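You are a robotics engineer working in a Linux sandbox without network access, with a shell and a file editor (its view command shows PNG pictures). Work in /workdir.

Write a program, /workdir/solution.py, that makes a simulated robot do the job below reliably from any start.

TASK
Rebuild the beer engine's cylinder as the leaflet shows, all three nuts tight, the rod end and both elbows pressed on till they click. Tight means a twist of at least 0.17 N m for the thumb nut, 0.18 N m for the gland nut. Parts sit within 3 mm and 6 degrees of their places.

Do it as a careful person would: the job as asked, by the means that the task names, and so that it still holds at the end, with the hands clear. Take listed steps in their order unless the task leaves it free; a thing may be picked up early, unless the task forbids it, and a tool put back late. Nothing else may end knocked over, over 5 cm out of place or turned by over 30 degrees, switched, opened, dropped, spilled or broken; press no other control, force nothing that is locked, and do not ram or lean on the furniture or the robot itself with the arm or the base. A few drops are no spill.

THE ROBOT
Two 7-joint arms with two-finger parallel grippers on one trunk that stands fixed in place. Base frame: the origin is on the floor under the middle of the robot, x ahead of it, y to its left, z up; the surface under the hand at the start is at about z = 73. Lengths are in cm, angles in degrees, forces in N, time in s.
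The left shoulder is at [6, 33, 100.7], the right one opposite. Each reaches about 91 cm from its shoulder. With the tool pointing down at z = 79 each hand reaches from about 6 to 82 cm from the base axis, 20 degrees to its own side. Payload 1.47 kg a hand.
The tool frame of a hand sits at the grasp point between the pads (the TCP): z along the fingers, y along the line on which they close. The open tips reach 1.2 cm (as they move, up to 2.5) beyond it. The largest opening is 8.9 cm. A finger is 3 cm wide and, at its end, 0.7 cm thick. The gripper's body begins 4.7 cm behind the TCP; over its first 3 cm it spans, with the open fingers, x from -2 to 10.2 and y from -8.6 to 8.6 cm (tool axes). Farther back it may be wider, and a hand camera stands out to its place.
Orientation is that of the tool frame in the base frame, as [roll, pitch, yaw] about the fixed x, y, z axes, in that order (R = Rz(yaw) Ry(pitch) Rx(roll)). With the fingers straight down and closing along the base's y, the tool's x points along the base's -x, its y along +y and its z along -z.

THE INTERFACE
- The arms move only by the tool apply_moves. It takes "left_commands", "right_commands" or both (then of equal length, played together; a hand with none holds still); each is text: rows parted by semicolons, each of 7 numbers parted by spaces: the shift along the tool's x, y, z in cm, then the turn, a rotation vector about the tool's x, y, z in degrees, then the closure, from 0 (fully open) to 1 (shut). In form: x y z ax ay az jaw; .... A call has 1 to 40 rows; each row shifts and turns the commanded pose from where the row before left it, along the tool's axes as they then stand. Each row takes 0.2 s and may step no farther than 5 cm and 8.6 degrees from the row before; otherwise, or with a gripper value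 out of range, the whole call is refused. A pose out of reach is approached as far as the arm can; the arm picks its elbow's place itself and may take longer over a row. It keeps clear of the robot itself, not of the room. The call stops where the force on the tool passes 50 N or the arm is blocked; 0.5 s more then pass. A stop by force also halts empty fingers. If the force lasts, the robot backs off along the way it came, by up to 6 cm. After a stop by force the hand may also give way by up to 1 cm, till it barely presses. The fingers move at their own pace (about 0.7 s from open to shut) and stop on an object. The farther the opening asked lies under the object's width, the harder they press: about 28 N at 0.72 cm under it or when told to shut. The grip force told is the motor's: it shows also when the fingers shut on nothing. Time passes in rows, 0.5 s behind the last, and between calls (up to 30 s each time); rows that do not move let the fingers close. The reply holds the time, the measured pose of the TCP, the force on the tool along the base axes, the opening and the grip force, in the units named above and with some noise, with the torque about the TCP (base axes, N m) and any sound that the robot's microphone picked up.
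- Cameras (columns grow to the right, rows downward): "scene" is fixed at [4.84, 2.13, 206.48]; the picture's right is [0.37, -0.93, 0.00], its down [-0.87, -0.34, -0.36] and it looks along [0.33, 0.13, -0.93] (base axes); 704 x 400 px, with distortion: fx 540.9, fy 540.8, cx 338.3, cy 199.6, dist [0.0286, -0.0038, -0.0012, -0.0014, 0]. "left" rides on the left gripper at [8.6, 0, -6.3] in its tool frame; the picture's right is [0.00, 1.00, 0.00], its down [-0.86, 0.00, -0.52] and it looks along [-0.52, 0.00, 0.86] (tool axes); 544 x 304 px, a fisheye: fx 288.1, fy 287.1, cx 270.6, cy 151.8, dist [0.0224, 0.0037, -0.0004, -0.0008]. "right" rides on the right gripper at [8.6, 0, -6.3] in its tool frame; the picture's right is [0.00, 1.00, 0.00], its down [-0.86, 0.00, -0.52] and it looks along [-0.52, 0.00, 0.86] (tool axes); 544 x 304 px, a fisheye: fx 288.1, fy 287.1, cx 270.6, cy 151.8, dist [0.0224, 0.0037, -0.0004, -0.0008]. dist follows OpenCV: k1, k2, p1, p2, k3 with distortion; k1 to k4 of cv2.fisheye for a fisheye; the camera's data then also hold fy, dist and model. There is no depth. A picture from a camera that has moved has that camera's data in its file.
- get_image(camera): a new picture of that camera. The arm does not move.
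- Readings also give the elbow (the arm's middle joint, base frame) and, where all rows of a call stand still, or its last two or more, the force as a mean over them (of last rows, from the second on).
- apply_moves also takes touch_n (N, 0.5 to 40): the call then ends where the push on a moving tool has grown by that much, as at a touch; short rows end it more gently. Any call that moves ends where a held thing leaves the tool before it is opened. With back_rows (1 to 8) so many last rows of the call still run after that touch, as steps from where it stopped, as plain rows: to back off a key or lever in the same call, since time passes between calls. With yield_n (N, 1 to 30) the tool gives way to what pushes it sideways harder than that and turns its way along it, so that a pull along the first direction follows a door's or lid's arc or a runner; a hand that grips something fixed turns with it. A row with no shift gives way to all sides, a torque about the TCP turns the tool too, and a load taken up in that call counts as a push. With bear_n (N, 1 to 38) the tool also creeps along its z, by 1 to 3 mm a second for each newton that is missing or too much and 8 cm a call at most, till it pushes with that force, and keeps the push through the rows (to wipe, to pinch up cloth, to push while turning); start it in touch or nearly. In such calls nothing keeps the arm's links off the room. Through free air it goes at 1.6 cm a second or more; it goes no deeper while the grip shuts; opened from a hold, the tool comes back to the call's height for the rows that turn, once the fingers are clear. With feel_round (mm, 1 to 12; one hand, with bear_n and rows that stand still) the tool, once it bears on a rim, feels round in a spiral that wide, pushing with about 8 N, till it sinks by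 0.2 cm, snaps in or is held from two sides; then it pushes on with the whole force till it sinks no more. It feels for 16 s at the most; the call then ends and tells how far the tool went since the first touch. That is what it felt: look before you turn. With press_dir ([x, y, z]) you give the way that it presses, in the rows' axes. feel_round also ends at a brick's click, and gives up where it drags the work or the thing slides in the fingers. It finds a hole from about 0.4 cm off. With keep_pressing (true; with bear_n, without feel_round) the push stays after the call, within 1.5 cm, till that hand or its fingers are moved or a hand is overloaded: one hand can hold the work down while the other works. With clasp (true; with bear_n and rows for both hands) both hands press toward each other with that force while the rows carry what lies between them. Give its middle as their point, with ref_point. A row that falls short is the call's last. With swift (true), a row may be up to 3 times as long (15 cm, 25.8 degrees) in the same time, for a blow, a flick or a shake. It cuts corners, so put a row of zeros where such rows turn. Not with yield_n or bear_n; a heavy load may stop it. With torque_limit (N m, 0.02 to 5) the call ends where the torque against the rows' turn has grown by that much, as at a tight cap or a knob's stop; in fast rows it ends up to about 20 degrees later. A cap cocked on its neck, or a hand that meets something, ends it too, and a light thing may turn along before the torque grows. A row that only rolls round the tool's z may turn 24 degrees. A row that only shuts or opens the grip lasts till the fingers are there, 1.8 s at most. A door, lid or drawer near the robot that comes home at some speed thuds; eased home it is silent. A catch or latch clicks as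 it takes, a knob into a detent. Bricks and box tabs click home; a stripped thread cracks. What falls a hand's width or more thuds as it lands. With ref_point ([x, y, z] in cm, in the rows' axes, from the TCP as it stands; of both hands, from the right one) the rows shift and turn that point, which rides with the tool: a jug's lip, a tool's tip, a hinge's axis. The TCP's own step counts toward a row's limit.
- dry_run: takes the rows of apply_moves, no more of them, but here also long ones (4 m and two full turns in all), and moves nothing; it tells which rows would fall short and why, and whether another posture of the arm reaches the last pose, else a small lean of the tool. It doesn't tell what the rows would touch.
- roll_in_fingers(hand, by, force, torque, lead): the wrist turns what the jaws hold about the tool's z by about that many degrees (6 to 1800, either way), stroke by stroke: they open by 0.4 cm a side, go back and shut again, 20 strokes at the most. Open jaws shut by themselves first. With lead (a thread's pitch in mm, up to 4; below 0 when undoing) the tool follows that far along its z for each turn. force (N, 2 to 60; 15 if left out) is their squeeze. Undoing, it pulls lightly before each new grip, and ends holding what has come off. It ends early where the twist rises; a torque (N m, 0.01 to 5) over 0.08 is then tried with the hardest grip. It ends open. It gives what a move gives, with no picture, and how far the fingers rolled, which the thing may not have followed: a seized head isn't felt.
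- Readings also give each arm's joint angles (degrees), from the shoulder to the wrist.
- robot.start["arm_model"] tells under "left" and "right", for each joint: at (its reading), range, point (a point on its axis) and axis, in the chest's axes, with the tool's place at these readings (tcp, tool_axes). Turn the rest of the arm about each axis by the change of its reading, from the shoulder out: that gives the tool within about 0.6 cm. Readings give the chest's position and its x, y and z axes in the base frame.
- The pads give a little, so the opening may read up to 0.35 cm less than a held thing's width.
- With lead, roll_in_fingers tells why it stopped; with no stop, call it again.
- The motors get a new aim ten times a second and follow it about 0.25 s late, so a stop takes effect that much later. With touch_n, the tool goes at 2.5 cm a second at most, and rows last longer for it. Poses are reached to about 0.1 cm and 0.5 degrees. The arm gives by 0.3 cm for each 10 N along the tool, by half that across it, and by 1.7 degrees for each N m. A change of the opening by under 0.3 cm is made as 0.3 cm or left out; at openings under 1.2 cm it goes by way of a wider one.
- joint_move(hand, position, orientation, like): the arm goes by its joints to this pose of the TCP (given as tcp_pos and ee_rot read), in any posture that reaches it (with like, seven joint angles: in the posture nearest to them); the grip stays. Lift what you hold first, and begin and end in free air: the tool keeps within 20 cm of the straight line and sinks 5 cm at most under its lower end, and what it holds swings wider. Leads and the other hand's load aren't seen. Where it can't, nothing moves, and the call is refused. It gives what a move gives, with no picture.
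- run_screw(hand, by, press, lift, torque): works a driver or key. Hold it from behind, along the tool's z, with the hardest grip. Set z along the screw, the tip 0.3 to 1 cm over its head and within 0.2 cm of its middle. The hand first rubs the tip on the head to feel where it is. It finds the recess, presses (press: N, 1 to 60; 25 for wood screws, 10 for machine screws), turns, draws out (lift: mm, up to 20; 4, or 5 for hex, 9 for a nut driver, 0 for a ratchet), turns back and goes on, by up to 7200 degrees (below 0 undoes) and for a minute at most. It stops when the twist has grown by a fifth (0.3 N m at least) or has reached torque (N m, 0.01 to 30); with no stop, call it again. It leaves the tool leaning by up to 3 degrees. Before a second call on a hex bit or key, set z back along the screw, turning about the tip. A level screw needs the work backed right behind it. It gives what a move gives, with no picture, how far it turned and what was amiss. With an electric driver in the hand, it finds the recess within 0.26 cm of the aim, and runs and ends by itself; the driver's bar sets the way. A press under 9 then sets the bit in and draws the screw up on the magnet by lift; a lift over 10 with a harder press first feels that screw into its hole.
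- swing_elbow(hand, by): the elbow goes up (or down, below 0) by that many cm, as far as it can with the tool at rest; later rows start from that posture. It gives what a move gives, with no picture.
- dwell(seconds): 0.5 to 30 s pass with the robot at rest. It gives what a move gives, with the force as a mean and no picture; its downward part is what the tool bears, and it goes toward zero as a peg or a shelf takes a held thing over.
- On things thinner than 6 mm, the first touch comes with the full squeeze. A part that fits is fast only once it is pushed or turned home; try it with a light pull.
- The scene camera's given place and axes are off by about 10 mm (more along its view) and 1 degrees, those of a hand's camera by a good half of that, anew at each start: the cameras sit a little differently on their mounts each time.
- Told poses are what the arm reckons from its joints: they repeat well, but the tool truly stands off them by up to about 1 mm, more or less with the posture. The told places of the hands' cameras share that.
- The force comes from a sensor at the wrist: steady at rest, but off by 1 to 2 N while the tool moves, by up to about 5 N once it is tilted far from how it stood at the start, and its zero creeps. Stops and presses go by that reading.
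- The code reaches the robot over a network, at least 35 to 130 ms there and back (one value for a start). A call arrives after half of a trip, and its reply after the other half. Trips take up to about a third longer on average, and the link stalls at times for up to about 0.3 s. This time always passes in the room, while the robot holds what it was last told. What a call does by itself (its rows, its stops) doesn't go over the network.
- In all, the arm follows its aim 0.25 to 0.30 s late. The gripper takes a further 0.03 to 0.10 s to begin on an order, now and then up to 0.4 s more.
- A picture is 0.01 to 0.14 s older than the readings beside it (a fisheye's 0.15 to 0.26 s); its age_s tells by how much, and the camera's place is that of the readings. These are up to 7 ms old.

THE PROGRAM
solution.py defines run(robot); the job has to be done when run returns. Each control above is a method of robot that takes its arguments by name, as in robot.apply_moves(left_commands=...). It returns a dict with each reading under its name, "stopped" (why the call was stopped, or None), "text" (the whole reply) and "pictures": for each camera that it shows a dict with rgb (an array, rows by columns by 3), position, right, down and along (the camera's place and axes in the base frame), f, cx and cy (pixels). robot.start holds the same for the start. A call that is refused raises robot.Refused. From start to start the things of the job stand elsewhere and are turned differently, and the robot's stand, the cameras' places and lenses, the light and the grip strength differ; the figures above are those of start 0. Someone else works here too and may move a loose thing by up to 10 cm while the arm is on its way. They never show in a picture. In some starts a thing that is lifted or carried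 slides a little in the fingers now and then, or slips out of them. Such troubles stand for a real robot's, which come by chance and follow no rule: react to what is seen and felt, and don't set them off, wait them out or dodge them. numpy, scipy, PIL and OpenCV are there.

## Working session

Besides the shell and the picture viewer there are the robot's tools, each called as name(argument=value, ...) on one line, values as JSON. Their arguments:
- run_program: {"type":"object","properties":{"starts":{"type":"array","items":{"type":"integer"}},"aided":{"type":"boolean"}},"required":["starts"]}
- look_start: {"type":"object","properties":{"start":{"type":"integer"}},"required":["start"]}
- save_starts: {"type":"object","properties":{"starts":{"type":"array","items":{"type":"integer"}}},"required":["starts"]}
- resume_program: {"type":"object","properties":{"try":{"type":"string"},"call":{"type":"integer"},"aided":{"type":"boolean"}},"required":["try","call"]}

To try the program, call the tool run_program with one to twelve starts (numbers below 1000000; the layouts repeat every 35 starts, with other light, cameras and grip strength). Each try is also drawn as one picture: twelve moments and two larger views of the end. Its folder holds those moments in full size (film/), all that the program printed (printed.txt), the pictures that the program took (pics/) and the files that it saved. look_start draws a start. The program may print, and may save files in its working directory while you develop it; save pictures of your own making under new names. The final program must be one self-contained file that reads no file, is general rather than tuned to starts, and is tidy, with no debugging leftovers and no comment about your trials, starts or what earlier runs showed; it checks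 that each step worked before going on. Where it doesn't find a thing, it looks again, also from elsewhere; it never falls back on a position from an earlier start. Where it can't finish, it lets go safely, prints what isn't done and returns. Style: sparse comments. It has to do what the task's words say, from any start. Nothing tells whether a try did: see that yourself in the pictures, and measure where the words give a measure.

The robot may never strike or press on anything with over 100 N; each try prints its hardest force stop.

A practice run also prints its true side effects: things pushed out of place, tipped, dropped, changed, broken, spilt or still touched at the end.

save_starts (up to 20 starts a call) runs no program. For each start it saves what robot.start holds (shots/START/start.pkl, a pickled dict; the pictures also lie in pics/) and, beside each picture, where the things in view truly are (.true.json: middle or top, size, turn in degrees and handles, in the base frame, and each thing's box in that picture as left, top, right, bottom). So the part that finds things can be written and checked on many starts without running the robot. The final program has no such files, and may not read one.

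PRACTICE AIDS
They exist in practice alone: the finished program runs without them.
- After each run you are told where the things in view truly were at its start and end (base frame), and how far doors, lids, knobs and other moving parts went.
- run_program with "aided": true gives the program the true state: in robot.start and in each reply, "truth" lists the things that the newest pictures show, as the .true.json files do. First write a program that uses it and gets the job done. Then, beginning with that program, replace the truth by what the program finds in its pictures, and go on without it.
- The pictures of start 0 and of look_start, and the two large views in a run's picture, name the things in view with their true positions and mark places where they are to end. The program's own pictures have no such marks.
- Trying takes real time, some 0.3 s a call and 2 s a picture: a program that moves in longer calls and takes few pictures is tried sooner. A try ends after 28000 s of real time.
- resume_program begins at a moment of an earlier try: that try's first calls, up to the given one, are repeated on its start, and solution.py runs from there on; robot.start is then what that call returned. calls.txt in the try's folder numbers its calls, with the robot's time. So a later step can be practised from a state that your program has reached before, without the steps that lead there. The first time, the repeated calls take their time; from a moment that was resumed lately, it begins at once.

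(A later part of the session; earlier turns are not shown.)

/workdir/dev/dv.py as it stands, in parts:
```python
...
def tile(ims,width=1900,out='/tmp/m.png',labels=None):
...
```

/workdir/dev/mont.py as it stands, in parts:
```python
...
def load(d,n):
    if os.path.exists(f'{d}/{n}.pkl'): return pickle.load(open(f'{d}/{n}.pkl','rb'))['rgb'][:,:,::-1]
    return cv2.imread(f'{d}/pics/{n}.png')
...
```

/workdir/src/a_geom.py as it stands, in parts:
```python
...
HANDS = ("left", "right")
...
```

View /tmp/m.png

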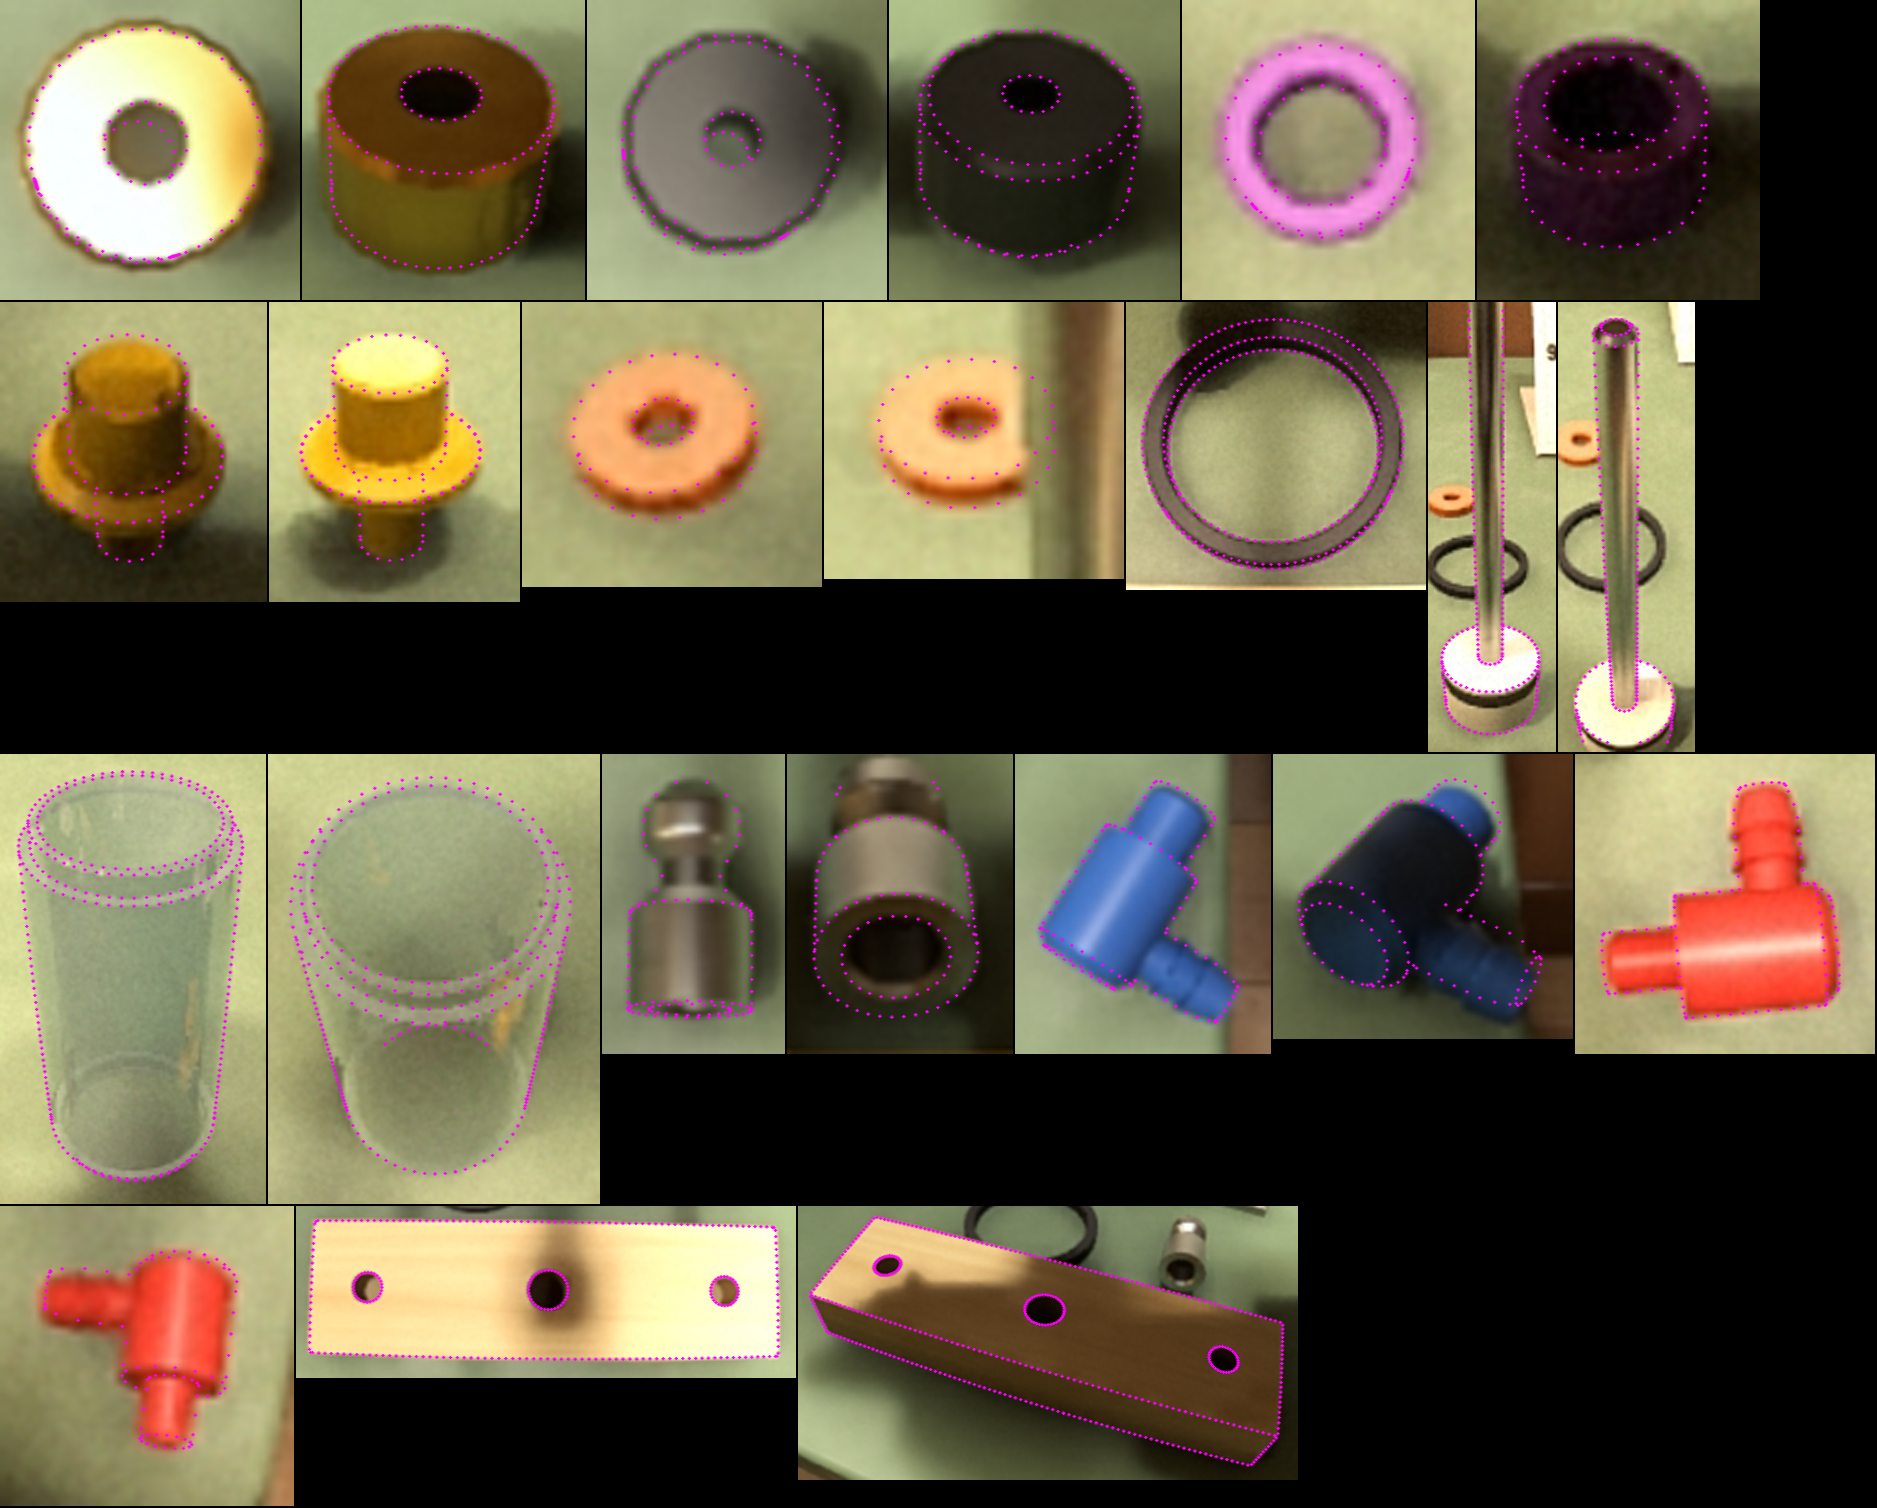

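```bash
cd /workdir/dev; cat > col1.py <<'E'
from dv import *
import collections
def tones(rgb):
    L=np.log(cv2.GaussianBlur(rgb.astype(np.float32),(0,0),0.7)+10)
    u,v=L[...,0]-L[...,1],L[...,2]-L[...,1]
    g=(u<-0.02)&(v<-0.12)&(v>-.6)&(L[...,1]>4)
    return u,v,L[...,1],g
S=collections.defaultdict(list); crops=collections.defaultdict(list)
for s in range(35):
    d=pickle.load(open(f'/workdir/shots/{s}/start.pkl','rb'))
    for h in HANDS:
        rgb=d['pictures'][h]['rgb']; u,v,l,g=tones(rgb); t=[np.median(a[g]) for a in(u,v,l)]
        S['table'].append(t)
        for th in json.load(open(f'/workdir/shots/{s}/pics/000_{h}.true.json'))['things']:
            a,b,c,e=th['box']
            if min(a,b)<3 or c>540 or e>300: continue
            cr=cv2.getRectSubPix(rgb,(int(max(c-a,e-b)*1.2+6),)*2,((a+c)/2,(b+e)/2))[:,:,::-1]
            crops[th['name']].append(cv2.resize(cr,(60,60),interpolation=cv2.INTER_CUBIC))
print(np.percentile(S['table'],[0,10,50,90,100],axis=0))
ims=[]
for n in ['inlet valve','gland nut','piston flap','rod seal','thumb nut','rod end','inlet elbow','outlet elbow','cylinder barrel']:
    c=crops[n]; c=(c*2)[:60] if n!='thumb nut' else c[:60]
    ims+=c[:60]
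tile(ims,62*30)
E
python3 col1.py
```

```text
Traceback (most recent call last):
  File "/workdir/dev/col1.py", line 15, in <module>
    a,b,c,e=th['box']
            ~~^^^^^^^
KeyError: 'box'
```

View /tmp/m.png

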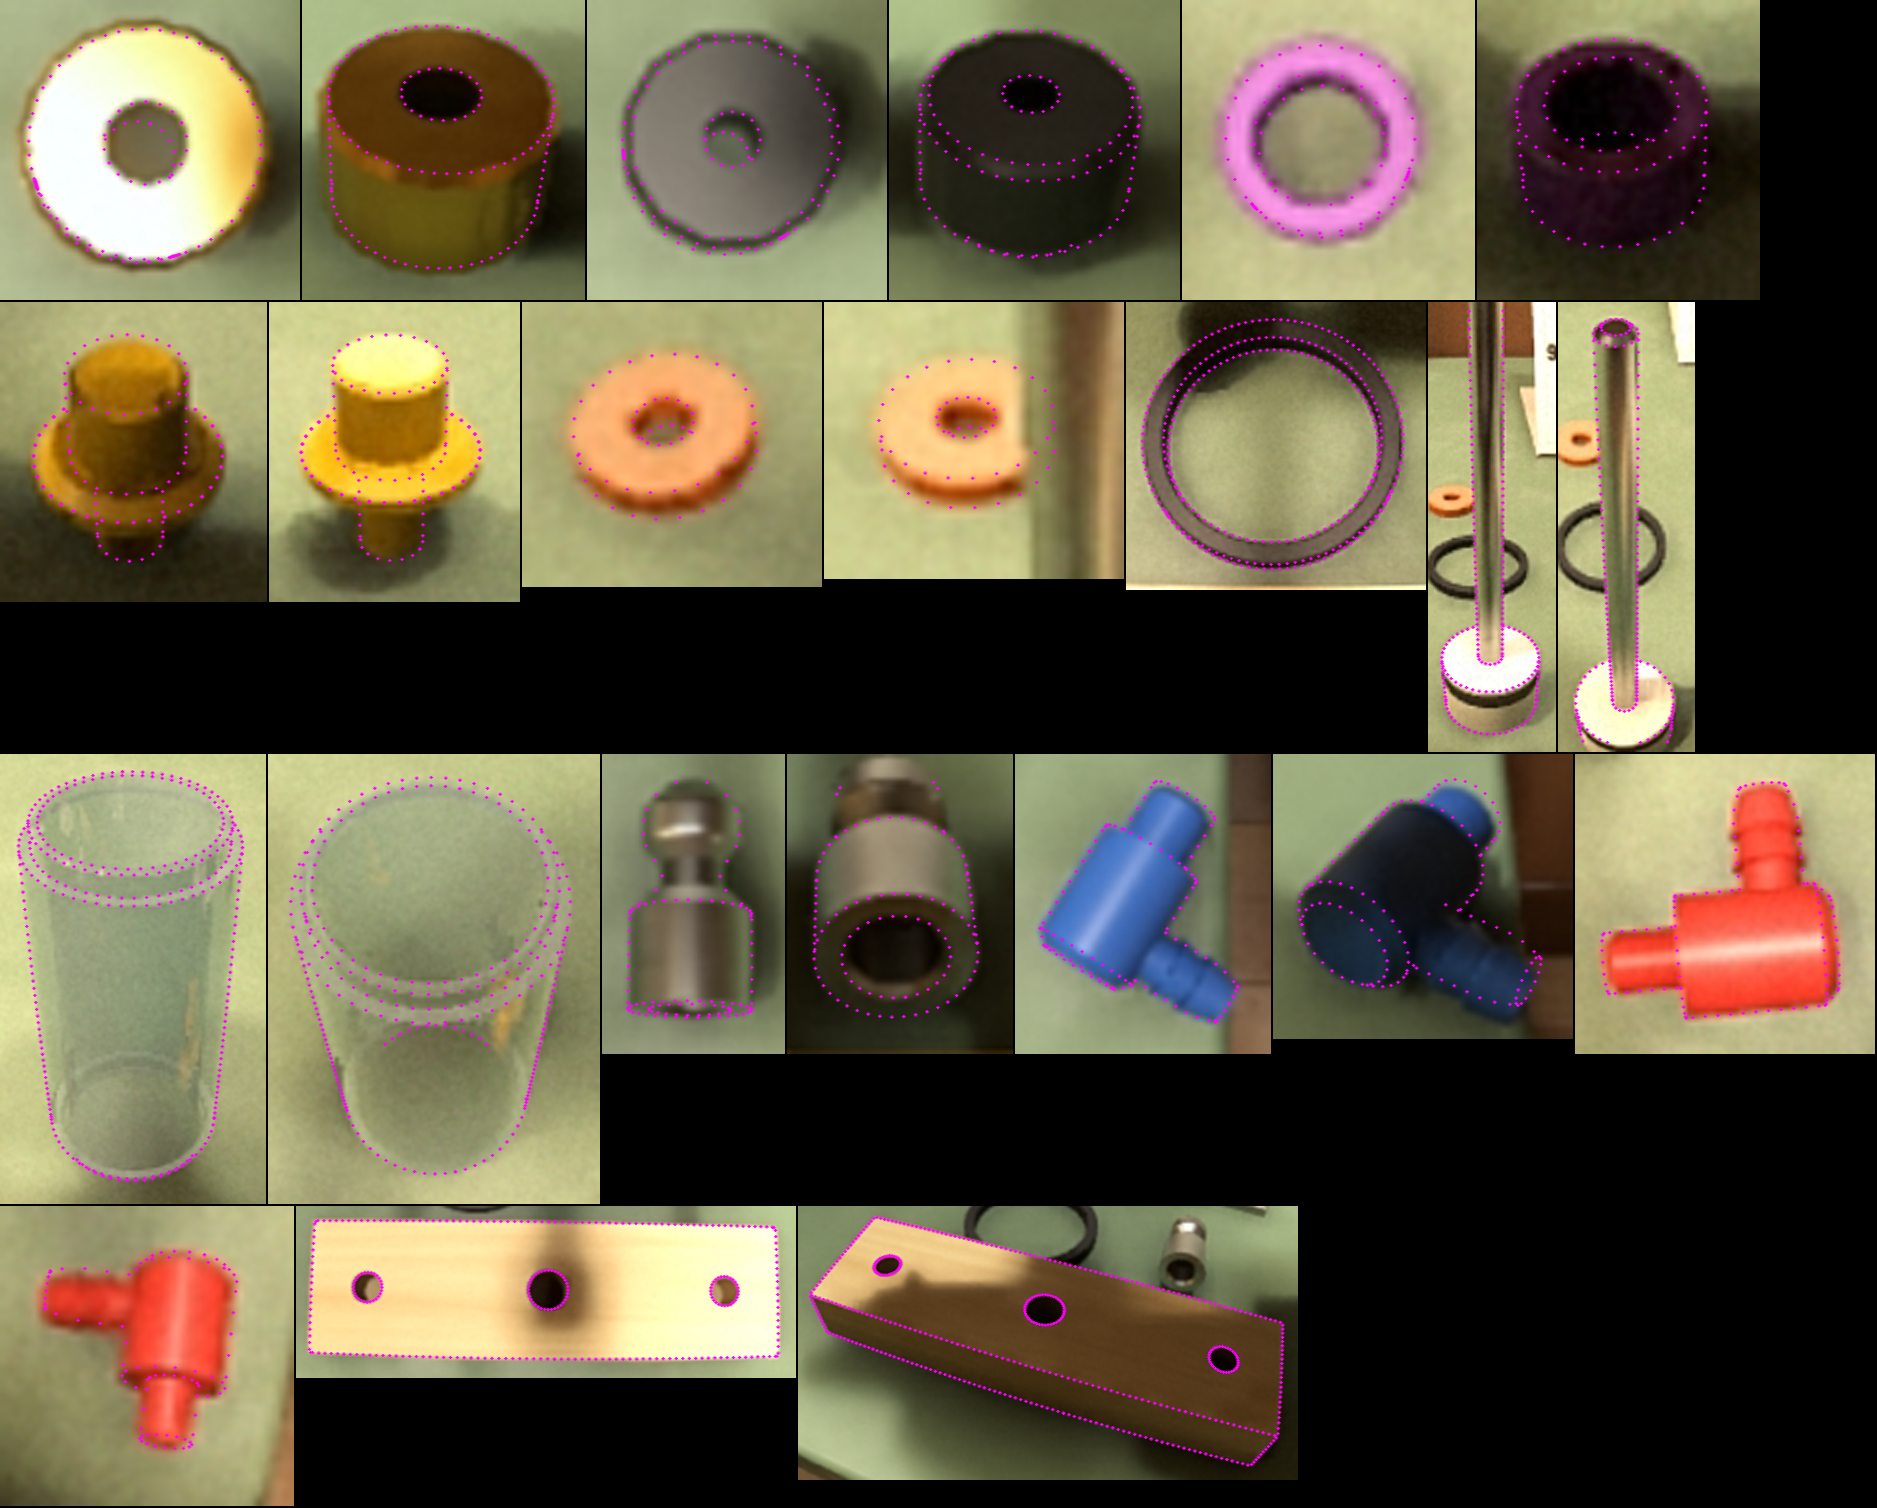

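```bash
cd /workdir/dev; echo "
if os.path.exists('/tmp/m.png'): os.remove('/tmp/m.png')" >> dv.py; sed -i "s/a,b,c,e=th\['box'\]/a,b,c,e=th.get('box',[0,0,0,0])/" col1.py; python3 col1.py
```

```text
[[-0.131 -0.386  4.523]
 [-0.064 -0.351  4.837]
 [-0.039 -0.325  5.127]
 [-0.027 -0.282  5.36 ]
 [-0.024 -0.269  5.518]]
```

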